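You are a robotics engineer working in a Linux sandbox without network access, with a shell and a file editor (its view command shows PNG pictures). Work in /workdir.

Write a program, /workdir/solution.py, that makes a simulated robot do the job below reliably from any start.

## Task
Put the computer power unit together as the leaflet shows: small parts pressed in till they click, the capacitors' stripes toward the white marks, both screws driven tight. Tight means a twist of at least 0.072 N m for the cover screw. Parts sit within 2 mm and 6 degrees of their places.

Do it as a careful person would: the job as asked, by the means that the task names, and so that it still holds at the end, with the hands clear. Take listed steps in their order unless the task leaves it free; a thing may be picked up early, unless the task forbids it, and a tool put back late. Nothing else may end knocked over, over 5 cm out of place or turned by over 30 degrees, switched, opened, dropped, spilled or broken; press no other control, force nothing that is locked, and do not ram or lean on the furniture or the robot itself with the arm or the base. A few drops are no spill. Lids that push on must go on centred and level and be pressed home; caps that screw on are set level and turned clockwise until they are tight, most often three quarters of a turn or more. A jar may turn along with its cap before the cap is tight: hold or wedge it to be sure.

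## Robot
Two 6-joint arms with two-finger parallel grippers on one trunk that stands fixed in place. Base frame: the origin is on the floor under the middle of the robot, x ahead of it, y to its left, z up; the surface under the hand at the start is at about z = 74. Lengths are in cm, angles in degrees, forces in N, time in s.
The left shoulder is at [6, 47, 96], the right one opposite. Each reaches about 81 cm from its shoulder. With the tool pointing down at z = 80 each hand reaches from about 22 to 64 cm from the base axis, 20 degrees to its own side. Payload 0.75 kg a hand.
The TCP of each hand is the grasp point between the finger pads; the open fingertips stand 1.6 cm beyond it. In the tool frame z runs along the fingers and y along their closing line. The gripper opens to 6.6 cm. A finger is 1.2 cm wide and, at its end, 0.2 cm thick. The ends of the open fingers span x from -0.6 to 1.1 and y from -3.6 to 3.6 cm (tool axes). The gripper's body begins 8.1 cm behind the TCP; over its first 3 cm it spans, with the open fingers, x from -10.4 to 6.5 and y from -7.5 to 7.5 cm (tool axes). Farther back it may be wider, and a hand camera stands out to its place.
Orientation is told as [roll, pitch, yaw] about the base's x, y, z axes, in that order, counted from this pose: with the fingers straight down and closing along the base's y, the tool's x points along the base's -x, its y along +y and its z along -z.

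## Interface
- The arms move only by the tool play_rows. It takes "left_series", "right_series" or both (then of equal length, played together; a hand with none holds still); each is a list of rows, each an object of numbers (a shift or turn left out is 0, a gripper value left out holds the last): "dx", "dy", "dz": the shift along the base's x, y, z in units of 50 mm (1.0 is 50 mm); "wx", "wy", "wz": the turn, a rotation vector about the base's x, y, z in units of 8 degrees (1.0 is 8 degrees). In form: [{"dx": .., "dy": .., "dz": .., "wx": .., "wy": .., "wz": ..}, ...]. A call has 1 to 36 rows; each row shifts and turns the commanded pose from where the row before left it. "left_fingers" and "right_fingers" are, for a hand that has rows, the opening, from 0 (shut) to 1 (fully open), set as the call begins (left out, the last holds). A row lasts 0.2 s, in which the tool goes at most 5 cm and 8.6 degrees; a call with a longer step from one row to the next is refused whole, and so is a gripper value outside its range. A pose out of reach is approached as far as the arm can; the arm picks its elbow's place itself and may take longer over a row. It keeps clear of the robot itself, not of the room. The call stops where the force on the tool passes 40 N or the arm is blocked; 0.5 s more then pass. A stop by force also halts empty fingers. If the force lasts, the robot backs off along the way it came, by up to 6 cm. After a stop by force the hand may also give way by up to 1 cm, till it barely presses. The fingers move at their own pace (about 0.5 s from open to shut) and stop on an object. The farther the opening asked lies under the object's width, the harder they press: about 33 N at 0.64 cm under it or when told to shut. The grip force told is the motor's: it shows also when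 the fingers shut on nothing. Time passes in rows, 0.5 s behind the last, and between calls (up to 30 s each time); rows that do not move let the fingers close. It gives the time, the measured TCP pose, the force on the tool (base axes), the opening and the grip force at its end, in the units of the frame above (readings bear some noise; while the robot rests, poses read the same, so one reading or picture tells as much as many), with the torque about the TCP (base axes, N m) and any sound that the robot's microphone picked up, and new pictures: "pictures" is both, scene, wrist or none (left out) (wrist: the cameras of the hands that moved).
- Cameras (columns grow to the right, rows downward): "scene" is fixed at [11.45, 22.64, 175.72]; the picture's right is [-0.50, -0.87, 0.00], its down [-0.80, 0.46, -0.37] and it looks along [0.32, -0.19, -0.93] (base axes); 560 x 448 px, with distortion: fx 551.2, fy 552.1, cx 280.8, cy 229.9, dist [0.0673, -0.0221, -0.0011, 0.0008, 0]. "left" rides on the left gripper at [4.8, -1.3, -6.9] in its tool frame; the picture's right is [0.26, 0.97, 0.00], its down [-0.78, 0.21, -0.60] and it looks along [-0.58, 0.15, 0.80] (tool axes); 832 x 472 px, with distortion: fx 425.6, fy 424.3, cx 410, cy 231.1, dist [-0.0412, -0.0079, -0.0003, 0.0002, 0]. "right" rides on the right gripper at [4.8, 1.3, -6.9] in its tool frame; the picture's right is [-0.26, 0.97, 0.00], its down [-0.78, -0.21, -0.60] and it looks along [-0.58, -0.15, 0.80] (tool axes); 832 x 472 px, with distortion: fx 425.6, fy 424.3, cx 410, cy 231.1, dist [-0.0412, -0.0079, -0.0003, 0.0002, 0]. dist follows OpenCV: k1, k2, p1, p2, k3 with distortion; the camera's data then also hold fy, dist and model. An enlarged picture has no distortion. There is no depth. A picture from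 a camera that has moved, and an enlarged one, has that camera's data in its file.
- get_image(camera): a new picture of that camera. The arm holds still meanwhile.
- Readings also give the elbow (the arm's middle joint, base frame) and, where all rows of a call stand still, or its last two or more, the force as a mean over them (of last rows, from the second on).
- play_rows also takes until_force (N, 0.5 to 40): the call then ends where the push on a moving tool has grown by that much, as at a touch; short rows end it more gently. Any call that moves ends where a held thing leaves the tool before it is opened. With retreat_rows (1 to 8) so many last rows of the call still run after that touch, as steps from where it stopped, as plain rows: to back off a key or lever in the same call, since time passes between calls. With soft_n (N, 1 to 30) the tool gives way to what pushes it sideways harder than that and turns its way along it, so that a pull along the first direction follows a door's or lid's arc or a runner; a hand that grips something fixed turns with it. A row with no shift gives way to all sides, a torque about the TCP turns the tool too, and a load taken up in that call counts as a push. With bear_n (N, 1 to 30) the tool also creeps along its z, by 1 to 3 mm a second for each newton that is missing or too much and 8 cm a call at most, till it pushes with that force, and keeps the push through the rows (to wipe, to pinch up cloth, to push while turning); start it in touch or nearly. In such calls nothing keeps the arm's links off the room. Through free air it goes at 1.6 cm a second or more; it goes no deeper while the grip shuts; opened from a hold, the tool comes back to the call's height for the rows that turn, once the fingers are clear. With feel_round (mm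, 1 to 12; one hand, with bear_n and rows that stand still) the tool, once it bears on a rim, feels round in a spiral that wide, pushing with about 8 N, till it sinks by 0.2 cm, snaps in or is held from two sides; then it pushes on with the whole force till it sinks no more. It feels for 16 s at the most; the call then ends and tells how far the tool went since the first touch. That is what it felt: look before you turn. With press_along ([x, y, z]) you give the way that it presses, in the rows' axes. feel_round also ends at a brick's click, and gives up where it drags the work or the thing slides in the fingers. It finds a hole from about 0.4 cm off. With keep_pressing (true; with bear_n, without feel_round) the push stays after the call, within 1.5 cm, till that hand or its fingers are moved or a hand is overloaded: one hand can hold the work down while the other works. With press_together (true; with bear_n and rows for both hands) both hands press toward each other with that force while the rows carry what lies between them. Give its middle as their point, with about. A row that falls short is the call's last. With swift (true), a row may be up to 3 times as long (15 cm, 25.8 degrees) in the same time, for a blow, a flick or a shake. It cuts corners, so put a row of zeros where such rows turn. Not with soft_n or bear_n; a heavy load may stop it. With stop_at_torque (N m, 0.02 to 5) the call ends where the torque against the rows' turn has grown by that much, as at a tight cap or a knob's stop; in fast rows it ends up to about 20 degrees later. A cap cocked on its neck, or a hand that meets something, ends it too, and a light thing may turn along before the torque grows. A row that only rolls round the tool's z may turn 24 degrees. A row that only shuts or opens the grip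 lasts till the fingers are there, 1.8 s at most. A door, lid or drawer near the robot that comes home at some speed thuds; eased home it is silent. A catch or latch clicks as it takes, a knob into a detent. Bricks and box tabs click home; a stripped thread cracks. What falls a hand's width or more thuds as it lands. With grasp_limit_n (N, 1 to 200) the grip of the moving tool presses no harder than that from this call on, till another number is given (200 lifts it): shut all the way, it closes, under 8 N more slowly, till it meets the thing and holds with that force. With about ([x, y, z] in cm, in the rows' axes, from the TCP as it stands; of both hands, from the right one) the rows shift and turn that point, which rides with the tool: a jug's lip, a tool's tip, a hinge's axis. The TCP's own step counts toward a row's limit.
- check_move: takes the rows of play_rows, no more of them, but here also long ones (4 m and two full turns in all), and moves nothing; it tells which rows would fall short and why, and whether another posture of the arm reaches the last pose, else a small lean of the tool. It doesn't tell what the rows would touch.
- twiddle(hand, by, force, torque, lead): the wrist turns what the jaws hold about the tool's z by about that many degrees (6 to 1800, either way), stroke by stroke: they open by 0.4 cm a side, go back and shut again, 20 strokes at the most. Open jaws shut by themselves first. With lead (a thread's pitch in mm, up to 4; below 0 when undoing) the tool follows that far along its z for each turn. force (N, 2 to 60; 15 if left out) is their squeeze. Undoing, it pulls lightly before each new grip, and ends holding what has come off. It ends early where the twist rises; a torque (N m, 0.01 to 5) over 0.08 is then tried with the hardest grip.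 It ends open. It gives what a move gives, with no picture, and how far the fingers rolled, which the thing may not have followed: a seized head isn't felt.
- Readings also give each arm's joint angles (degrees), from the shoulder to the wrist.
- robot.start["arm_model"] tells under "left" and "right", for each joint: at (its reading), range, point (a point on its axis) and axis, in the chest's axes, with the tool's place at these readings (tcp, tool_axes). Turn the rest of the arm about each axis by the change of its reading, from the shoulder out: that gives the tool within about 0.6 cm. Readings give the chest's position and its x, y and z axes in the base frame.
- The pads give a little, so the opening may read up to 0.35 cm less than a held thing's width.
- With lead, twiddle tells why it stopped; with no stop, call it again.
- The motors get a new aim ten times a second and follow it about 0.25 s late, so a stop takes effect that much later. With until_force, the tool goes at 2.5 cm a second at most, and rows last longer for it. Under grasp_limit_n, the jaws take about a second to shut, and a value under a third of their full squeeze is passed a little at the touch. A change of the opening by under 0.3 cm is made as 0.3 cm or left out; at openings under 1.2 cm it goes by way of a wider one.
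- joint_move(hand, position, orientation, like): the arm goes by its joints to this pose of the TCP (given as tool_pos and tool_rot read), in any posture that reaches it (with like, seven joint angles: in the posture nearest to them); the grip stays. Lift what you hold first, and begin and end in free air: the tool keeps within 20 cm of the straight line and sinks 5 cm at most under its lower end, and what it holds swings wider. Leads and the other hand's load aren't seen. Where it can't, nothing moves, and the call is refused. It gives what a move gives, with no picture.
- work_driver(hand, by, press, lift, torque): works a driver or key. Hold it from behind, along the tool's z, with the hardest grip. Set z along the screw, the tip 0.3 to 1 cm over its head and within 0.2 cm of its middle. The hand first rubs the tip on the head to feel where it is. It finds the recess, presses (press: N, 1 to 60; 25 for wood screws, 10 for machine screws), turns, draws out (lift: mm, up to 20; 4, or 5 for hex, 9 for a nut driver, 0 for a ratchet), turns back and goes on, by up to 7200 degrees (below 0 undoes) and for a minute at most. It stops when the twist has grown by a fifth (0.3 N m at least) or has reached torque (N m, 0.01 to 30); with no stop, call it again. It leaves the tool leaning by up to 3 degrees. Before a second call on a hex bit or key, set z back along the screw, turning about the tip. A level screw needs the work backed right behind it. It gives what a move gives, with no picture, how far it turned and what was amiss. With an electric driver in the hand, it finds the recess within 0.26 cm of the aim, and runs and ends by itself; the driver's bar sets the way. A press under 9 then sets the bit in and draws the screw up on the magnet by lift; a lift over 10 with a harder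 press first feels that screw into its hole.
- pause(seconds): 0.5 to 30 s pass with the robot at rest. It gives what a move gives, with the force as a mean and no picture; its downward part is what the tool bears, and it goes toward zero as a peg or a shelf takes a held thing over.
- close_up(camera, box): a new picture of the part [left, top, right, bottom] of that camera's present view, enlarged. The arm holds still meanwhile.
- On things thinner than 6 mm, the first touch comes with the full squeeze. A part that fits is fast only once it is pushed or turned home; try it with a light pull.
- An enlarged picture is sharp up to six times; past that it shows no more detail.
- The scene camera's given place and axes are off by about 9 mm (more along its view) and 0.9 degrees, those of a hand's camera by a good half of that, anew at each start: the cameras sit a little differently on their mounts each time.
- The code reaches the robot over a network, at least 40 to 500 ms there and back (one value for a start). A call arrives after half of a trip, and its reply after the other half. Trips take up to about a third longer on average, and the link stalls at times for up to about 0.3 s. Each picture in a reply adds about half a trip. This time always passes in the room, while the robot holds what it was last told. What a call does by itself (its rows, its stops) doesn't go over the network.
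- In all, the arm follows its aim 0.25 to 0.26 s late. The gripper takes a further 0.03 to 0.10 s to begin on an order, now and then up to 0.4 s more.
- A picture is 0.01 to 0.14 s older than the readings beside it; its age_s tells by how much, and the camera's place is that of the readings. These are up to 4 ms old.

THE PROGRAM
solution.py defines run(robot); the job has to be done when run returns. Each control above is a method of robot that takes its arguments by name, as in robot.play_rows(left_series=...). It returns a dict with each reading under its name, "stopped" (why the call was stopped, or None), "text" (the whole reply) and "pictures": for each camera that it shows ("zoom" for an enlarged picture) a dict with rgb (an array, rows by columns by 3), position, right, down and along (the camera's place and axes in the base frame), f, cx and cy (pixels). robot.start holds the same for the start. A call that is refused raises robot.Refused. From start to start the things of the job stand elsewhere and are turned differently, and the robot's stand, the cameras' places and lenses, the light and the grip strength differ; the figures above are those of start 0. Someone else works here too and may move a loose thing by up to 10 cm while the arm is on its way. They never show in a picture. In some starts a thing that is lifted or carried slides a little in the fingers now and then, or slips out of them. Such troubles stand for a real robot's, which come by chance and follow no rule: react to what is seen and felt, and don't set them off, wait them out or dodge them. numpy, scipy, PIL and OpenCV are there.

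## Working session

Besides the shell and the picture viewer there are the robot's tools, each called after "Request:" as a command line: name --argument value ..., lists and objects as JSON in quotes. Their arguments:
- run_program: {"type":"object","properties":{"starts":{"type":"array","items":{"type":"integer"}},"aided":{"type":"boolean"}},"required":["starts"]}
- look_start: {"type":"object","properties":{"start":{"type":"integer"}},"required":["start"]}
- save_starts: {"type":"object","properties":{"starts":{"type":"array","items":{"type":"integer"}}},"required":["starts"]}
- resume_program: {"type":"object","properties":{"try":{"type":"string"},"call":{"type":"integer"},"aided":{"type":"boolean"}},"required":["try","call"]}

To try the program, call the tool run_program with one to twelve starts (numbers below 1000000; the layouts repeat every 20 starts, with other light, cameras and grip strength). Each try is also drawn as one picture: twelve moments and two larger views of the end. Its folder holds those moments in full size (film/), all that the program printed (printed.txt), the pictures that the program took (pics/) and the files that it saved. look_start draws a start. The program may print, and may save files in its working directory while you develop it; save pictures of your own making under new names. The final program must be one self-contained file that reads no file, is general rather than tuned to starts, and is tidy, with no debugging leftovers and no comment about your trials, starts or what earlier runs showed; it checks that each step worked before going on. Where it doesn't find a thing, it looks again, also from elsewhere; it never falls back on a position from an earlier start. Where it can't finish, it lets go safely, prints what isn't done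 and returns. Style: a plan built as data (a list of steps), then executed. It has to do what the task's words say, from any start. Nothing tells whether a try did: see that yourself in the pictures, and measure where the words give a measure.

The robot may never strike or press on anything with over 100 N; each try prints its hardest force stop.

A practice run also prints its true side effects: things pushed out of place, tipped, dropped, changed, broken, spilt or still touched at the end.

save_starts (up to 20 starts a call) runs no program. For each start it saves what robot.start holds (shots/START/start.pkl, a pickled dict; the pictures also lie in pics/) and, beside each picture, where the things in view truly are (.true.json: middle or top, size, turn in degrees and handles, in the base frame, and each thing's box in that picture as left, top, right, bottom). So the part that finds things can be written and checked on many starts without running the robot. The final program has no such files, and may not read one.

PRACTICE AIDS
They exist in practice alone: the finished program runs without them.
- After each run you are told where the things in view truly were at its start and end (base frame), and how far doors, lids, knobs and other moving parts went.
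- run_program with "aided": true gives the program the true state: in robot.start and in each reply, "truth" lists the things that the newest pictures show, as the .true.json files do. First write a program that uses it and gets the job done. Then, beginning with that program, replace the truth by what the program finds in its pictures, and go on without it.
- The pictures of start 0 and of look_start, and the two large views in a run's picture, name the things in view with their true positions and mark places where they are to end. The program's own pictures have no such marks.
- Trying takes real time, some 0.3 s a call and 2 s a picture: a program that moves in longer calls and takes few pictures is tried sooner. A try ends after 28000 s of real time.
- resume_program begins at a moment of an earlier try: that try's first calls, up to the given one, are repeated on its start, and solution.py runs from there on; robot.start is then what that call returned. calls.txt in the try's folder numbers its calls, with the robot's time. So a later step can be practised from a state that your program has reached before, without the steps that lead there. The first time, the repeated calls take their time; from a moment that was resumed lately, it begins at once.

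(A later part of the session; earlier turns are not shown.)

```bash
cd /workdir && wc -l src/*.py && cat src/k_handling.py
```

```text
   131 src/a_geom.py
   108 src/b_mesh.py
   178 src/c_models.py
   359 src/d_vision.py
   182 src/e_arm.py
   152 src/f_terrain.py
   196 src/g_scene.py
   219 src/h_search.py
   169 src/i_grasp.py
   239 src/j_moving.py
   299 src/k_handling.py
   249 src/l_screws.py
    68 src/m_plan.py
  2549 total
# ---------------------------------------------------------------- handling

# A part rides on parent at one of the seats. Its foot goes in by way of the gates, which are shifts from the seat,
# and it is let go at the height drop. It is pressed with up to force, at its top if by the fingertips.
Fitting = namedtuple('Fitting', 'parent seats gates drop force top snaps')
CARD_HOLDER = Fitting('world', [HELD_READY['card'][0]], [(0, 0, 2.1)], 0.1, 0, None, False)
PROBES = [(0, 0, 0), (0, 0, 0), (0.1, 0, 0), (-0.1, 0, 0), (0, 0.1, 0), (0, -0.1, 0)]


class Hold:
    """A part in a hand, from taking it up to letting it go."""

    def __init__(self, scene, arm, name, grasp):
        self.scene, self.arm, self.name, self.grasp = scene, arm, name, grasp
        self.rest, self.pinch = scene.pose_of(name), carry(inverse(grasp.tool), grasp.point)

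    def in_hand(self):
        return self.scene.beliefs[self.name].mean

    def tool_for(self, place, shift=(0, 0, 0)):
        """The pose of the hand that brings the part to a place."""
        return shifted(place, shift) @ inverse(self.in_hand())

    def as_held(self):
        """The grasp as it has turned out."""
        return self.grasp._replace(tool=inverse(self.in_hand()), span=self.arm.gape())

    def grips(self):
        """Whether the fingers stand as far apart as they do round the part."""
        return max(self.grasp.width - 0.45, 0.08) < self.arm.opening < self.grasp.span + 0.25

    def doubt(self, in_hand, scale):
        """How far the part may have slid between the fingers, mostly up or down, and turned about where they pinch it."""
        to_origin, slide = lever(in_hand[:3, 3] - self.pinch), np.r_[0.09 * self.arm.tool()[2, :3] * (1, 0, 1), 0, 0, 0]
        return scale**2 * to_origin @ (spread_of(0.02, 0.03, 0.02, 0.7, 3.0, 0.7) + np.outer(slide, slide)) @ to_origin.T

    def widest_opening(self, tool):
        """How far the fingers can open round the part without touching what stands next to it."""
        terrain, span = self.scene.terrain(self.arm), self.grasp.span
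        for play in np.arange(0.65 + 0.15 * span, LEAST_PLAY, -0.1):
            outline = hand_outline(min(span + 2 * play, FULL_OPENING))
            if terrain.clearance(tool[None], outline - np.outer(outline[:, 3] == 0, (0, 0, 0.16, 0)), 1)[0] > 0:
                return min(span + 2 * play, FULL_OPENING)
        return min(span + 2 * LEAST_PLAY, FULL_OPENING)

    def see(self, around=(), wide=False):
        """Look at the part together with what lies around its goal."""
        if not self.grips():
            raise Trouble(f'the {self.name} has slipped')
        self.scene.loosen(self.name, self.doubt(self.in_hand(), 0.7))
        self.scene.look(self.arm, np.vstack([self.scene.outline_of(self.name, 0.5), *around]), wide, self.name)

    def pick(self):
        """Take the part and lift it clear of its place."""
        scene, arm, name, grasp, pinch = self.scene, self.arm, self.name, self.grasp, self.pinch

        def goal(height):
            return shifted(scene.pose_of(name) @ grasp.tool, height * Z)

        opening = self.widest_opening(goal(0))
        travel(scene, arm, goal(3.5), opening)
        see_resting(scene, arm, name)
        glide(arm, goal(1.4))
        trim(arm, goal(1.1), pinch, 0.15, 0.45)
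        see_resting(scene, arm, name, False)
        trim(arm, goal(-tip_error(arm, goal(0), pinch)[2]), pinch, 0.08)
        trim(arm, goal(0), pinch, 0.1, 0.12)
        arm.set_opening(0.0, 5)
        if not self.grips():
            arm.set_opening(opening, 4)
            glide(arm, goal(3.5))
            scene.lose_track(name)
            raise Trouble(f'the fingers did not close on the {name}')
        before = inverse(arm.tool()) @ scene.pose_of(name)
        squared = 1.0 if arm.opening < grasp.width + 0.15 else 0.4
        rotation = turn(squared * np.degrees(np.cross(before[:3, :3] @ grasp.axis, Y))) @ before[:3, :3]
        in_hand = pose(carry(before, grasp.point) * (1, 0, 1) - rotation @ grasp.point, rotation)
        doubt = self.doubt(in_hand, 0.7) + spread_of(0.05, 0, 0.05, 0, 0, 0)
        scene.beliefs[name] = Belief(name, arm.side, in_hand, doubt * (1 + 4 * (grasp.span - grasp.width))**2)
        scene.hold = self
        if not glide(arm, shifted(arm.tool(), 3.0 * Z)):
            raise Trouble(f'the {name} does not come up')
        self.see()

    def let_go(self, parent):
        """Open the fingers where the part now rests, and raise them clear of it."""
        self.scene.put(self.name, parent, self.scene.pose_of(self.name), (0.1, 0.1, 0.1, 2, 2, 2))
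        self.scene.hold = None
        self.arm.set_opening(self.widest_opening(self.arm.tool()), 4)
        glide(self.arm, shifted(self.arm.tool(), 3.0 * Z))

    def set_down(self, place):
        """Rest the part on the bench."""
        scene, arm, name, pinch = self.scene, self.arm, self.name, self.pinch
        travel(scene, arm, self.tool_for(place, 2.0 * Z))
        self.see(wide=True)
        glide(arm, self.tool_for(place, 0.7 * Z))
        trim(arm, self.tool_for(place, 0.5 * Z), pinch, 0.3, 0.3)
        inch(arm, tip_error(arm, self.tool_for(place, -0.15 * Z), pinch) * (0, 0, 1, 1, 1, 1), pinch, True, 4, touching=True)
        self.let_go('world')
        scene.put(name, 'world', shifted(place, (scene.pose_of(name) - place)[:3, 3] * (1, 1, 0)), resting_doubt(kind_of(name)))
        see_resting(scene, arm, name)

    def has_slid(self, place):
        """Whether the part sits so askew in the fingers that the hand has no room to bring it to a place."""
        slide = gap(self.grasp.tool @ pose(self.pinch), self.as_held().tool @ pose(self.pinch))
        if norm(slide[:3]) < 0.25 and norm(slide[3:]) < 6:
            return False
        return np.isinf(grasp_costs(self.arm, self.scene.terrain(self.arm), place[None], [self.as_held()], 1.0)[0, 0])

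    def insert(self, seat, fitting):
        """Take the part through its gates, lower it onto its seat, press it and let go."""
        scene, arm, name = self.scene, self.arm, self.name

        def place():
            return scene.pose_of(fitting.parent) @ seat

        def goal(shift):
            return self.tool_for(place(), shift)

        def look(wide=False):
            self.see([scene.outline_of(name, 1.5, place())], wide)
            return self.in_hand()[:3, 3]

        gates, depth = np.array(fitting.gates), fitting.drop * Z
        travel(scene, arm, goal(gates[0] + 1.5 * Z))
        foot = look(True)
        for tries, probe in enumerate(PROBES):
            if self.has_slid(shifted(place(), depth)):
                raise Trouble(f'the {name} has slid in the fingers')
            for gate in gates + probe:
                glide(arm, goal(gate))
                trim(arm, goal(gate), foot, 0.15)
                foot = look()
                trim(arm, goal(gate), foot, 0.05, 0.25)
            if gate[2] - fitting.drop > 2:
                glide(arm, goal(depth + 0.9 * Z), 0.3)
                trim(arm, goal(depth + 0.7 * Z), foot, 0.1, 0.3)
            lower(arm, goal(depth + probe), foot, 6)
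            foot = look()
            miss = gap(place(), scene.pose_of(name))
            depth_needed = 0.3 if fitting.snaps and tries and norm(miss[:2]) < 0.12 else 0.5
            if norm(miss[:2]) < 0.3 and miss[2] < min(gate[2] - depth_needed, fitting.drop + 0.8):
                break
            gates = gates[-1:]
        else:
            raise Trouble(f'the {name} does not go in')
        if not fitting.drop:
            press(arm, self.pinch, fitting.force)
        self.let_go(fitting.parent)
        if fitting.drop:
            scene.put(name, fitting.parent, place(), (0.1, 0.1, 0.3, 1, 1, 1))

    def put_aside(self):
        """Put the part on a free spot where it is easily taken again, or note that it has slipped out."""
        scene, arm, name = self.scene, self.arm, self.name
        arm.set_opening(0.0)
        if arm.opening < 0.08:
            scene.forget(name)
            scene.hold = None
            return
        self.grasp = self.as_held()._replace(width=arm.gape())
        if name == 'card' and is_upright(self.rest):
            self.insert(CARD_HOLDER.seats[0], CARD_HOLDER)
            return
        places = staging_places(kind_of(name), scene.terrain(arm), self.rest)
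        costs = np.min([grasp_costs(arm, scene.terrain(arm), pose(height * Z) @ places, [self.grasp], 3.0)[:, 0] + 10 * height
                        for height in (0.4, 0.8, 1.3)], 0)
        costs += 0.03 * np.linalg.norm(places[:, :3, 3] - arm.tool()[:3, 3], axis=1)
        best = np.argsort(costs)[:24]
        costs = costs[best] + np.minimum(handiness(scene, name, places[best]), 10)
        if np.isinf(costs.min(initial=np.inf)):
            raise Trouble(f'there is no place to put the {name} down')
        self.set_down(places[best[np.argmin(costs)]])


def push_home(scene, name, spot, force):
    """Press on a spot of a part with shut fingertips; returns the arm that did."""
    arms, tools = list(scene.arms.values()), poses_with(FINGERTIP, carry(scene.pose_of(name), spot) + 0.3 * Z)
    leans = np.degrees(np.arccos(-tools[:, 2, 2]))
    costs = [stance_costs(arm, scene.terrain(arm), tools, 0.0, 3.0) + (leans / 25)**2 for arm in arms]
    side, best = np.unravel_index(np.argmin(costs), np.shape(costs))
    if np.isinf(costs[side][best]):
        raise Trouble(f'no fingertip reaches the top of the {name}')

    def goal(height):
        return poses_with(FINGERTIP, carry(scene.pose_of(name), spot) + height * Z)[best]

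    arm = arms[side]
    travel(scene, arm, goal(2.0), 2.5)
    see_resting(scene, arm, name)
    arm.set_opening(0.0)
    glide(arm, goal(0.7))
    trim(arm, goal(0.5), FINGERTIP, 0.12, 0.3)
    lower(arm, goal(-0.1), FINGERTIP)
    press(arm, FINGERTIP, force)
    glide(arm, goal(3.0))
    arm.set_opening(3.0)
    return arm


def free_seats(scene, name, fitting):
    """The seats that no other part of the kind has taken."""
    taken = [belief.mean for other, belief in scene.beliefs.items()
             if other != name and kind_of(other) == kind_of(name) and belief.parent == fitting.parent]
    return np.array([seat for seat in fitting.seats if all(norm((seat - place)[:2, 3]) > 1 for place in taken)])


def sits_right(scene, arm, name, fitting):
    """Whether a hand that is over a part sees it in one of its seats."""
    scene.loosen(name, NUDGED)
    seen = scene.look(arm, scene.outline_of(name, 2.0), True, name).support(name)[0] > 0.4
    misses = [gap(seat, scene.beliefs[name].mean) for seat in fitting.seats]
    return seen and any(norm(miss[:2]) < 0.2 and miss[2] < 0.35 and norm(miss[3:5]) < 5 and abs(miss[5]) < 8 for miss in misses)


def clicks_heard(scene):
    return sum(arm.clicks for arm in scene.arms.values())


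def persist(scene, attempt, *arguments):
    """Repeat an attempt till it tells that it is done; after a setback, empty the hand and start over."""
    setbacks = []
    for count in range(20):
        try:
            if scene.hold and count:
                scene.hold.put_aside()
            if attempt(scene, *arguments):
                return
        except Trouble as trouble:
            print(f'Setback: {trouble}.')
            setbacks.append(str(trouble))
            if setbacks.count(str(trouble)) > 3:
                raise
    raise Trouble('it takes too many moves')


def hands_empty(scene):
    return scene.hold is None


def take_up(scene, name, move):
    hold = Hold(scene, move.arm, name, move.grasp)
    with shunning(move.arm, hold.rest @ move.grasp.tool):
        hold.pick()
    return hold


@contextlib.contextmanager
def shunning(arm, tool):
    """If what is done here goes wrong, other poses of the hand are preferred from now on."""
    try:
        yield
    except Trouble:
        arm.failed_poses.append(tool)
        raise


def free_up(scene, names):
    """Take up a part that would be hard to get at once the unit is shut; tells whether none is left that can be."""
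    for name in names:
        if name not in scene.beliefs:
            find(scene, name)
        if handiness(scene, name, [scene.pose_of(name)])[0] > CRAMPED:
            find(scene, name)
            move = plan_fetch(scene, name)
            if move:
                take_up(scene, name, move)
                return False
    return True


def install(scene, name, fitting):
    """Move a part to its seat, or to the bench where one grasp cannot do it; tells whether it is seated."""
    find(scene, name)
    if kind_of(name) in ('fan', 'capacitor'):
        examine(scene, name)
    goals = pose(fitting.drop * Z) @ scene.pose_of(fitting.parent) @ free_seats(scene, name, fitting)
    move = plan_move(scene, name, goals, fitting.gates[0][2] + 1.5 - fitting.drop)
    if not move:
        move = plan_fetch(scene, name)
        if not move:
            raise Trouble(f'no hand can take the {name}')
        take_up(scene, name, move)
        return False
    seat = inverse(scene.pose_of(fitting.parent)) @ shifted(move.target, -fitting.drop * Z)
    hold, clicks = take_up(scene, name, move), clicks_heard(scene)
    with shunning(move.arm, move.target @ move.grasp.tool):
        if not move.final:
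            hold.set_down(move.target)
            return False
        hold.insert(seat, fitting)
    arm = push_home(scene, name, fitting.top, fitting.force) if fitting.top and clicks_heard(scene) == clicks else move.arm
    clicked = clicks_heard(scene) > clicks
    if not sits_right(scene, arm, name, fitting) and not clicked:
        raise Trouble(f'the {name} does not sit right')
    if fitting.snaps and not clicked:
        scene.doubts.append(f'the {name} sits in its place, but no click was heard')
    return True
```

```bash
cd /workdir && cat src/j_moving.py
```

```text
# ---------------------------------------------------------------- moving

PARKED = pose((28, 48, 110), tool_rotation(0))


def for_side(tool, side):
    """A pose of the left hand in the base frame, mirrored where it is for the right one."""
    mirror = np.diag([1, SIDES[side], 1, 1])
    return mirror @ tool @ mirror


def swing_high(arm, tool):
    """Go to a pose in the base frame that lies high over the table, before anything is known."""
    raised = arm.kinematics.backward(shifted(arm.reading, max(0.0, 106 - arm.reading[2, 3]) * Z))
    raised = raised if np.isfinite(raised).all() else arm.joints - (0, 10, 0, 0, 0, 0)
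    if not arm.follow([*arch(arm.joints, raised, 0), *arch(raised, arm.kinematics.backward(for_side(tool, arm.side)), 3)]):
        raise Trouble(f'the {arm.side} arm cannot move freely')


def carry_to(scene, arm, goal, opening=None):
    """Take a hand, and what it holds, to a pose by a way that is clear."""
    outline, hold = hand_outline(arm.opening), scene.hold
    if opening is not None:
        outline = np.vstack([outline, hand_outline(opening)[:2 * len(FINGER)]])
    if hold and hold.arm is arm:
        mesh = MESHES[kind_of(hold.name)]
        points = carry(hold.in_hand(), surface_points(mesh, int(45 * mesh.radius))[0])
        outline = np.vstack([outline, np.c_[points, np.ones(len(points))]])
    path = way_to(arm, goal, scene.terrain(arm), outline)
    if path is None:
        raise Trouble(f'the {arm.side} hand finds no clear way')
    fingers = {} if opening is None else {arm.side + '_fingers': min(opening / FULL_OPENING, 1.0)}
    stretching = np.flatnonzero(np.diff([joints[2] < 50 for joints in path], prepend=arm.joints[2] < 50))
    for leg in np.split(path, stretching[:1]):
        if len(leg) and not arm.follow(list(leg), **fingers):
            raise Trouble(f'the {arm.side} hand was stopped on its way')


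def park(scene, arm):
    if norm(gap(arm.reading, for_side(PARKED, arm.side))[:3]) > 8:
        carry_to(scene, arm, arm.ends()[0] @ for_side(PARKED, arm.side))


def travel(scene, arm, goal, opening=None):
    """Take a hand to a pose once the other hand has left the bench."""
    for other in scene.arms.values():
        if other is not arm:
            park(scene, other)
    carry_to(scene, arm, goal, opening)


def tip_error(arm, goal, point):
    """The step that is left to the goal, for a point given in the tool's axes."""
    return gap(arm.tool() @ pose(point), goal @ pose(point))


def glide(arm, goal, pace=0.5):
    """Move the hand straight to a pose nearby; tells whether nothing stopped it."""
    return arm.follow(straight(arm, arm.tool(), goal, pace))


def inch(arm, step, point, shoulder, rows=1, **options):
    """Make a small step with the wrist, which is finest, and with the shoulder if told; the other joints stay stuck."""
    used, weights = [1, 3, 4, 5][not shoulder:], np.array([1, 1, 1 if shoulder else 0.1, 0.02, 0.02, 0.05])
    effect, change = lever(arm.tool()[:3, :3] @ point) @ arm.jacobian(), np.zeros(6)
    change[used] = np.linalg.lstsq(effect[:, used] * weights[:, None], step * weights, rcond=None)[0]
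    return arm.follow([arm.joints + change * (k + 1) / rows for k in range(rows)], fine=True, **options)


def lower(arm, goal, point, rows=4):
    """Let a point of the hand down to a goal that it may touch something on the way to."""
    return inch(arm, tip_error(arm, goal, point), point, True, rows, touching=True)


def trim(arm, goal, point, tolerance, height=0.25):
    """Bring a point of the hand to its goal, within a tolerance sideways and another in height."""
    for _ in range(10):
        error = tip_error(arm, goal, point)
        if norm(error[:2]) > 0.6 or abs(error[2]) > 1.5 or norm(error[3:]) > 2.0:
            glide(arm, goal)
        elif norm(error[:2]) > tolerance or abs(error[2]) > height:
            inch(arm, 0.85 * error, point, abs(error[2]) > height, 1 + int(abs(error[2]) / 0.3))
        else:
            break


def bearing(arm, point, force, joints=None):
    """The lead of the joints that makes a point of the hand push down with a force."""
    effect = lever(arm.tool(joints)[:3, :3] @ point) @ arm.jacobian(joints)
    return -np.degrees(effect[2]) * force / 100 / STIFFNESS


def press(arm, point, most):
    """Push down with a point of the hand, harder and harder, till a snap is heard.

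    The robot stops a push at 40 N, so the hardest ones are short.
    """
    clicks, resting = arm.clicks, arm.joints + arm.lead
    for force in (5, 10, 15, 20, 25, 30, 42, 54):
        if force > most or arm.clicks > clicks:
            break
        pushing = resting + bearing(arm, point, force)
        arm.play([pushing] * 3 if force <= 30 else [resting] * 3 + [pushing] * 2 + [resting])
    arm.play([resting] * 2)


# ---------------------------------------------------------------- looking round

OVERVIEWS = [pose((25, 20, 113), tool_rotation(-15, -10)), pose((30, 16, 112), tool_rotation(-5, -5))]
SURVEY_SPOTS = {'left': [(7, 30), (-8, 28), (10, 8), (-9, 6)], 'right': [(-9, -6), (10, -8), (9, -30), (-7, -22)]}
PARTS = ['board', 'cover', 'fan', 'capacitor 1', 'capacitor 2', 'choke', 'card', 'fuse', 'screw 1', 'screw 2']
VIEW_ROTATIONS = np.array([tool_rotation(yaw, lean, roll) for yaw in range(-180, 180, 20)
                           for lean in (-36, -24, -12, 0, 12, 24, 36) for roll in (-15, 0, 15)])
NUDGED = spread_of(0.06, 0.06, 0.03, 0.7, 0.7, 1.5)


def poses_with(point, target):
    """Tool poses of many rotations that bring a point of the hand to a target."""
    tools = np.tile(np.eye(4), (len(VIEW_ROTATIONS), 1, 1))
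    tools[:, :3, :3], tools[:, :3, 3] = VIEW_ROTATIONS, target - VIEW_ROTATIONS @ point
    return tools


def viewpoints(scene, arm, target, distance, slants):
    """For each slant, the handiest poses from which a hand's camera sees a point from about that way."""
    terrain, ray = scene.terrain(arm), unit(FINGERTIP - arm.mount[:3, 3])
    tools = poses_with(arm.mount[:3, 3] + distance * ray, target)
    joints = arm.joints_for(tools)
    cost = strain(joints) + 0.004 * np.abs(joints - arm.joints).sum(1)
    fine = np.flatnonzero(np.isfinite(cost))
    fine = fine[(terrain.clearance(tools[fine], hand_outline(FULL_OPENING), 3) > 0)
                & (terrain.forearm_clearance(arm, joints[fine]) > 0)]
    tools = tools[fine]
    cost = cost[fine] + 12 * ~scene.terrain(arm, ['driver']).in_sight((tools @ arm.mount)[:, :3, 3], target)
    choices = []
    for slant in slants:
        total = cost + (np.degrees(np.arccos(np.clip(-tools[:, :3, :3] @ ray @ unit(slant), -1, 1))) / 18)**2
        choices += [(total[k], arm, tools[k]) for k in np.argsort(total)[:4]]
    return choices


def go_and_see(scene, arms, target, distance, slants=(Z,)):
    """Bring the handiest of these hands to where it sees a point; returns that arm, or None."""
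    choices = [choice for arm in arms for choice in viewpoints(scene, arm, np.asarray(target, float), distance, slants)]
    for _, arm, tool in sorted(choices, key=lambda choice: choice[0]):
        if arm.may_reach(arm.joints_for(tool)):
            travel(scene, arm, tool, FULL_OPENING)
            return arm
    return None


def take_stock(scene, arm, fit):
    """Forget the loose parts that a wide view shows to be gone, and look in it for those that are missing."""
    if not scene.registered(fit):
        return
    for name in PARTS:
        share, count = fit.support(name)
        if count > 25 and share < 0.3 and scene.beliefs[name].parent == 'world':
            scene.forget(name)
    given_up = set()
    for name in PARTS:
        if name not in scene.beliefs and kind_of(name) not in given_up and not spot_part(scene, arm, fit.views[0], name):
            given_up.add(kind_of(name))


def look_down(scene, arms, spot, distance=27, slant=Z):
    arm = go_and_see(scene, arms, spot, distance, [slant])
    if arm:
        take_stock(scene, arm, scene.look(arm))
    return arm


def get_bearings(scene):
    """Calibrate each hand's camera high over the bench, find the bench with it, and look the bench over."""
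    swing_high(scene.arms['right'], PARKED)
    for arm in scene.arms.values():
        for tool in OVERVIEWS:
            swing_high(arm, tool)
            try:
                fit = scene.register(arm, scene.calibrate_camera(arm))
                break
            except Trouble:
                if tool is OVERVIEWS[-1]:
                    raise
        take_stock(scene, arm, fit)
        for spot in SURVEY_SPOTS[arm.side]:
            look_down(scene, [arm], (*spot, 0))
        park(scene, arm)


def top_of(scene, name):
    """The middle of a part's top, where it is or was last seen."""
    place, mesh = scene.pose_of(name) if name in scene.beliefs else scene.last_seen[name], MESHES[kind_of(name)]
    return np.r_[carry(place, mesh.middle)[:2], carry(place, mesh.points)[:, 2].max() - 0.3]


def find(scene, name):
    """Make sure from above that a part is where it was; if it or a tall part has gone, search the bench."""
    def lost():
        return sorted({name, *TALL_PARTS} - set(scene.beliefs))

    near = top_of(scene, name) if name in scene.beliefs or name in scene.last_seen else np.zeros(3)
    near[2] = near[2] * (name in scene.beliefs)
    arm = look_down(scene, scene.arms.values(), near)
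    if arm and name in scene.beliefs and norm(top_of(scene, name) - near) < 1 and not is_big(kind_of(name)):
        with contextlib.suppress(Trouble):
            see_resting(scene, arm, name, False)
    spots = sorted(corners((-10, 1, 12), range(-32, 33, 13), [0]), key=lambda spot: norm(spot - near))
    for slant, spot in itertools.product((Z, Z + 0.5 * Y), spots):
        if not lost():
            return
        look_down(scene, scene.arms.values(), spot, 25, slant)
    if lost():
        raise Trouble(f'the {lost()[0]} is not to be found')


def see_resting(scene, arm, name, wide=True):
    """Look at a part that lies free, and make sure that it is still there."""
    scene.loosen(name, NUDGED)
    fit = scene.look(arm, scene.outline_of(name, 2.0), wide, name)
    if fit.support(name)[0] < 0.5:
        scene.lose_track(name)
        raise Trouble(f'the {name} is not where it was')
    return fit


def examine(scene, name):
    """Look at the marked face of a fan or capacitor, to tell which way round it is."""
    face = scene.pose_of(name)[:3, 1 if name == 'fan' else 2]
    slants = [Z] if abs(face[2]) > 0.7 else [Z + face, Z - face]
    for distance in (15, 19, 23):
        arm = go_and_see(scene, scene.arms.values(), top_of(scene, name), distance + MESHES[kind_of(name)].radius, slants)
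        views = see_resting(scene, arm, name).views if arm else None
        place = facing_shown(scene, views[-1], name) if arm else None
        if place is not None:
            scene.put(name, scene.beliefs[name].parent, place, (0.08, 0.08, 0.08, 2, 2, 2))
            scene.adopt(arm, scene.fit(arm, views).refine(5, 4))
            return
    raise Trouble(f'no picture shows which way round the {name} is')
```

```bash
cd /workdir && cat src/l_screws.py src/m_plan.py
```

```text
# ---------------------------------------------------------------- screws
# The fingertips run a screw down, which takes many turns; the driver then tightens it. Both work
# in clockwise strokes about the screw's axis, with the hand leaning where the screw is far away.

HEADINGS = np.arange(0, 360, 5)
SPINS = np.array([pose(rotation=turn(angle * Z)) for angle in HEADINGS])
COVER_TOP, SHANK, HEAD_TOP, PITCH, FREE_RUN = 7.76, 1.18, 1.56, 0.07, 2300
TUBE_MOUTH, HANDLE_HEIGHT, HANDLE_WIDTH, DRIVER_LEAN = 7.54, 16.3, 3.3, 55
DRIVING_FORCE, TIGHT_TWIST = 10, 0.25
Stroke = namedtuple('Stroke', 'cost first span')


def about(centre, angle, hold):
    """The tool pose that a hold has on an upright axis through centre, at a heading."""
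    return pose(centre, turn(angle * Z)) @ hold


def heading_costs(arm, terrain, centre, hold, opening):
    """How awkward a hold is at each of the headings."""
    tools = pose(centre) @ SPINS @ hold
    joints, cost = arm.joints_for(tools), stance_costs(arm, terrain, tools, opening, 1.0)
    with np.errstate(invalid='ignore'):
        jump = np.abs(joints - np.roll(joints, 1, 0)).max(1)
        return np.where(jump < 20, cost + (jump / 12)**2, np.inf)


def best_stroke(costs, spans, haste):
    """The stroke that best weighs an easy way and an easy start against a long span."""
    strokes = []
    for span in spans:
        total = np.mean([np.roll(costs, k) for k in range(span // 5 + 1)], 0) + 1.5 * costs + haste / span
        strokes.append(Stroke(total.min(), HEADINGS[np.argmin(total)], span))
    return min(strokes)


def swing(arm, centre, hold, start, end, point=None, force=0.0):
    """Turn a hold about an upright axis from one heading to another, bearing down with a point of the hand if told."""
    angles = np.linspace(start, end, int(abs(end - start) / 6) + 2)[1:]
    path = arm.joints_for(np.array([about(centre, angle, hold) for angle in angles]))
    return arm.follow(path, force > 0, np.array([bearing(arm, point, force, joints) for joints in path]) if force else None)


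def hole_of(scene, name):
    """The cover's hole that a screw stands in, in the cover's axes."""
    return np.sign(scene.beliefs[name].mean[0, 3] * SCREW_HOLE[0]) * np.array([*SCREW_HOLE, 0])


def reckon_screw(scene, name, turned):
    """Believe a screw to stand in its hole, as deep as that many degrees have taken it."""
    height = COVER_TOP - SHANK + max(FREE_RUN - turned, 0) / 360 * PITCH
    scene.put(name, 'cover', scene.pose_of('cover') @ pose(hole_of(scene, name) + height * Z), (0.03, 0.03, 0.05, 0.5, 0.5, 0.5))


def finger_hold(lean):
    """The tool pose for pinching a head on the z axis with the fingertips on z = 0, and the point that pinches."""
    rotation, pinch = tool_rotation(0, lean), FINGERTIP + lean / 70 * X
    rise = (0.5 - abs(lean) / 70) * abs(math.sin(math.radians(lean)))
    return pose(rise * Z - rotation @ pinch, rotation), pinch


def run_down(scene, name):
    """Turn a screw in with the fingertips till it is finger-tight; they slip on it from then on."""
    def centre(height):
        return carry(scene.pose_of('cover'), hole_of(scene, name) + (COVER_TOP + height) * Z)

    def offer(arm, terrain, lean):
        stroke = best_stroke(heading_costs(arm, terrain, centre(0.5), finger_hold(lean)[0], 2.2), range(50, 171, 20), 300)
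        return stroke.cost + (lean / 30)**2, stroke, arm, lean

    terrains = [(arm, scene.terrain(arm, [name])) for arm in scene.arms.values()]
    offers = [offer(arm, terrain, lean) for arm, terrain in terrains for lean in (0, 15, -15, 25, -25, 35, -35)]
    cost, (_, first, span), arm, lean = min(offers, key=lambda entry: entry[0])
    if np.isinf(cost):
        raise Trouble(f'no hand can turn the {name}')
    (hold, pinch), turned, misses = finger_hold(lean), 0.0, 0
    travel(scene, arm, about(centre(2.5), first, hold), 2.2)
    while turned < 1.15 * FREE_RUN:
        reckon_screw(scene, name, turned)
        scene.look(arm, scene.outline_of(name, 1.0), not turned)
        trim(arm, about(centre(0.3), first, hold), pinch, 0.08, 0.25)
        lower(arm, about(centre(-0.2), first, hold), pinch, 2)
        arm.set_opening(0.0, 4)
        gained = 0.0
        if 0.6 < arm.opening < 1.0:
            swing(arm, centre(-0.05), hold, first, first - span, pinch, 2.0)
            gained = span + tip_error(arm, about(centre(0), first - span, hold), pinch)[5]
        arm.set_opening(2.2, 3)
        swing(arm, centre(0.6), hold, first - gained, first)
        turned, misses = turned + max(gained - 5, 0), 0 if gained > 20 else misses + 1
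        if misses > 5:
            raise Trouble(f'the fingers get no grip on the {name}')
    glide(arm, about(centre(3.0), first, hold))
    reckon_screw(scene, name, turned)
    return True


class Driver(Hold):
    """The screwdriver, held aslant in the right hand. The left hand's camera watches its tip."""

    def __init__(self, scene, angle):
        """Take the driver from its tube, at a heading that is a given one to within quarter turns, or at any."""
        arm, handle = scene.arms['right'], HANDLE_HEIGHT * Z
        scene.loosen('driver', spread_of(0.2, 0.2, 0.05, 1.5, 1.5, 0))
        if go_and_see(scene, [arm], carry(scene.pose_of('driver'), handle), 24, [Z - Y, Z - X]):
            scene.look(arm, scene.outline_of('driver', 2.0), True, 'driver')
        hold, place = pose(handle, tool_rotation(0, DRIVER_LEAN)) @ pose(-0.2 * X), scene.pose_of('driver')
        costs = heading_costs(arm, scene.terrain(arm), place[:3, 3], hold, 5.0)
        if angle is not None:
            costs += (wrapped(4 * (HEADINGS - angle)) / 8)**2
        self.helper, self.taken_at = scene.arms['left'], HEADINGS[np.argmin(costs)]
        tool = about((0, 0, 0), self.taken_at - heading(place[:3, 0]), hold)
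        super().__init__(scene, arm, 'driver', Grasp(tool, handle, tool[:3, 1], HANDLE_WIDTH, HANDLE_WIDTH, 0))
        self.pick()

    def tip(self):
        return self.in_hand()[:3, 3]

    def hold(self):
        """The tool pose that stands the driver upright on the origin."""
        up = self.in_hand()[:3, 2]
        across = unit(Y - up * up[1])
        rotation = np.array([np.cross(across, up), across, up])
        return pose(-rotation @ self.tip(), rotation)

    def look(self, target, shift, wide=False):
        """Look at the tip and a target under it, allowing that the driver has shifted so much in the hand."""
        scene, arm = self.scene, self.arm
        arm.crept(arm.read, scene.robot.pause(seconds=0.5))
        if not self.grips():
            raise Trouble('the driver has slipped')
        scene.loosen('driver', self.doubt(self.in_hand(), shift) + spread_of(0.03, 0.03, 0.03, 0.1, 0.1, 0.1))
        around = np.vstack([target + corners(*[(-1.5, 1.5)] * 3), scene.pose_of('driver')[:3, 3] + 3 * Z])
        scene.look(self.helper, around, wide, 'driver')

    def watch(self, target):
        """Bring the helper's camera to see the tip over a target from two sides in turn."""
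        scene, helper = self.scene, self.helper
        slants = [turn(angle * Z) @ X + rise * Z for angle in range(45, 200, 22) for rise in (0.7, 1.2)]
        choices = sorted((choice for distance in (28, 38) for choice in viewpoints(scene, helper, target, distance, slants)),
                         key=lambda choice: choice[0])
        ways = [unit((tool @ helper.mount)[:3, 3] - target) for _, _, tool in choices]
        pairs = [(choices[j][0] + choices[k][0] + 40 * max(ways[j] @ ways[k] - 0.8, 0), k, j)
                 for j, k in itertools.combinations(range(len(choices)), 2)]
        scene.loosen('driver', spread_of(0.2, 0.2, 0.2, 0.5, 0.5, 0.1))
        for shift, k in zip((0.7, 0.0), min(pairs, default=())[1:]):
            carry_to(scene, helper, choices[k][2], FULL_OPENING)
            self.look(target, shift, True)

    def seat(self, head, angle):
        """Lower the tip into the recess of the head that head() locates, and press on it."""
        def goal(height):
            return about(head() + height * Z, angle, self.hold())

        for _ in range(6):
            for height in (0.35, 0.15):
                trim(self.arm, goal(height), self.tip(), 0.07, 0.2)
                self.look(head(), 0.03)
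            lower(self.arm, goal(-0.45), self.tip())
            self.look(head(), 0.1)
            miss = self.scene.pose_of('driver')[:3, 3] - head()
            if norm(miss[:2]) < 0.15 and miss[2] < 0.05:
                self.arm.follow([self.arm.joints] * 3, True, np.array([bearing(self.arm, self.tip(), DRIVING_FORCE)] * 3))
                self.look(head(), 0.3)
                return
            glide(self.arm, goal(0.8))
            self.look(head(), 0.15)
        raise Trouble('the driver does not find the recess')

    def twists(self, centre, first, span, force):
        """Turn clockwise in small steps, as far as the arm reaches; yields each heading and the twist read there."""
        hold = self.hold()
        for angle in range(first - 5, first - span - 1, -5):
            if not self.arm.joints_for(about(centre, angle, hold))[2] > UPPER_ARM_BEND + 8:
                return
            swing(self.arm, centre, hold, angle + 5, angle, self.tip(), force)
            yield angle, self.arm.reply['right_moment'][2]

    def stroke(self, head):
        """Drive a screw by one stroke; returns whether it came tight, and how far the hand turned.

        The joints' friction shows in the twist, so the stroke is first made in free air.
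        """
        scene, arm = self.scene, self.arm
        costs = heading_costs(arm, scene.terrain(arm), head() + 0.5 * Z, self.hold(), HANDLE_WIDTH)
        cost, first, span = best_stroke(costs, range(30, 131, 10), 400)
        if np.isinf(cost):
            raise Trouble('the driver does not reach the screw')
        travel(scene, arm, about(head() + 1.5 * Z, first, self.hold()))
        idle = dict(self.twists(head() + 1.5 * Z, first, span, 0.0))
        swing(arm, head() + 1.5 * Z, self.hold(), min(idle, default=first), first)
        self.watch(head())
        self.seat(head, first)
        park(scene, self.helper)
        tight, angle, before = False, first, 0.0
        for angle, twist in self.twists(head() - 0.3 * Z, first, first - min(idle, default=first), DRIVING_FORCE):
            twist -= max(idle[angle], np.median(list(idle.values())))
            tight, before = min(twist, before + 0.1) > TIGHT_TWIST, twist
            if tight:
                break
        arm.follow([arm.joints] * 3, True)
        glide(arm, shifted(arm.tool(), 1.5 * Z))
        return tight, first - angle

    def put_aside(self):
        """Stand the driver in its tube, turned as it was."""
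        scene, arm, stand = self.scene, self.arm, np.array([*DRIVER_STAND, 0])

        def goal(height):
            return about(stand + height * Z, self.taken_at, self.hold())

        travel(scene, arm, goal(TUBE_MOUTH + 1.5))
        self.watch(stand + TUBE_MOUTH * Z)
        for _ in range(4):
            trim(arm, goal(TUBE_MOUTH + 0.6), self.tip(), 0.1)
            lower(arm, goal(TUBE_MOUTH - 0.9), self.tip())
            self.look(stand + TUBE_MOUTH * Z, 0.1)
            miss = scene.pose_of('driver')[:3, 3] - stand
            if norm(miss[:2]) < 0.6 and miss[2] < TUBE_MOUTH - 0.4:
                break
            glide(arm, goal(TUBE_MOUTH + 1.0))
            self.look(stand + TUBE_MOUTH * Z, 0.3)
        else:
            raise Trouble('the driver does not find its tube')
        park(scene, self.helper)
        glide(arm, goal(0.7))
        lower(arm, goal(-0.1), self.tip())
        self.let_go('world')
        glide(arm, shifted(arm.tool(), 4.0 * Z))


def tighten(scene, name):
    """Drive a screw till its twist rises.

    The bit takes the cross only every quarter turn. Where a stroke is shorter than that, the driver
    is taken anew, so that the next stroke goes on where the last one ended.
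    """
    angle = None

    def attempt(scene):
        nonlocal angle
        driver = scene.hold or Driver(scene, angle)
        for _ in range(4):
            tight, span = driver.stroke(lambda: carry(scene.pose_of(name), HEAD_TOP * Z))
            if tight or span < 100:
                break
        angle = driver.taken_at + span - 10
        return tight

    persist(scene, attempt)
# ---------------------------------------------------------------- the plan


def spun(position, count):
    """Seats at one position, turned in so many even steps."""
    return [pose(position, turn(360 * k / count * Z)) for k in range(count)]


SCREWS = ['screw 1', 'screw 2']
SCREW_SEATS = [seat for sign in (1, -1) for seat in spun((sign * SCREW_HOLE[0], sign * SCREW_HOLE[1], COVER_TOP - 0.72), 24)]
SCREW_FITTING = Fitting('cover', SCREW_SEATS, [(0, 0, 1.12), (0, 0, 1.0)], 0.22, 0, None, False)
BOARD_GATES = [(0, -0.5, 8.6), (0, -0.5, 6.2), (0, 0.1, 4.8), (0, 0.1, 2.5), (0, 0, 1.35)]

PLAN = [
    ('look the bench over', get_bearings),
    ('have the screws within reach', persist, free_up, SCREWS),
    ('set the supply board on its pegs', persist, install, 'board',
     Fitting('case', spun(BOARD_SEAT, 1), BOARD_GATES, 0, 15, None, False)),
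    ('press in the fuse', persist, install, 'fuse',
     Fitting('board', spun((*FUSE_CLIPS, 1.07), 1), [(0, 0, 1.05)], 0, 42, (0, 0, 0.31), True)),
    ('press in the choke', persist, install, 'choke',
     Fitting('board', spun((*CHOKE_SOCKET, 0.08), 2), [(0, 0, 0.95)], 0, 54, (0, 0, 3.31), True)),
    ('press in the control card', persist, install, 'card',
     Fitting('board', spun((*CARD_SLOT, 0.15), 1), [(0, 0, 1.0)], 0, 42, (0, 0, 4.63), True)),
    ('press in the first capacitor', persist, install, 'capacitor 1',
     Fitting('board', spun((*RINGS[1], 0.08), 1), [(0, 0, 0.87)], 0, 42, (0, 0, 4.0), True)),
    ('press in the second capacitor', persist, install, 'capacitor 2',
     Fitting('board', spun((*RINGS[0], 0.08), 1), [(0, 0, 0.87)], 0, 42, (0, 0, 4.0), True)),
    ('slide in the fan', persist, install, 'fan',
     Fitting('case', spun((*FAN_SLOT, 0.25), 1), [(0, 0.45, 8.7), (0, 0.05, 5.3)], 1.4, 20, (0, 0, 8.02), False)),
    ('have the screws within reach still', persist, free_up, SCREWS),
    ('put on the cover', persist, install, 'cover',
     Fitting('case', spun(COVER_SEAT, 2), [(0, 0, 8.3), (0, 0, 1.2)], 0, 10, None, False)),
    ('set the first screw in its hole', persist, install, 'screw 1', SCREW_FITTING),
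    ('run the first screw down', persist, run_down, 'screw 1'),
    ('set the second screw in its hole', persist, install, 'screw 2', SCREW_FITTING),
    ('run the second screw down', persist, run_down, 'screw 2'),
    ('drive the first screw tight', tighten, 'screw 1'),
    ('drive the second screw tight', tighten, 'screw 2'),
    ('put the driver back', persist, hands_empty),
]


def leave(scene):
    """Get the hands empty and clear of the work."""
    for step, argument in [(persist, hands_empty)] + [(park, arm) for arm in scene.arms.values()]:
        try:
            step(scene, argument)
        except (Trouble, scene.robot.Refused) as trouble:
            print(f'The hands are not clear: {trouble}.')


def carry_out(scene, steps):
    for number, (title, step, *arguments) in enumerate(steps):
        try:
            step(scene, *arguments)
        except (Trouble, scene.robot.Refused) as trouble:
            print(f'Could not {title}: {trouble}.')
            print('Not done:', '; '.join(step[0] for step in steps[number:]) + '.')
            break
        print(f'Done: {title}.')
    for doubt in scene.doubts:
        print(f'Unsure: {doubt}.')
    leave(scene)


def run(robot):
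    carry_out(Scene(robot), PLAN)
```

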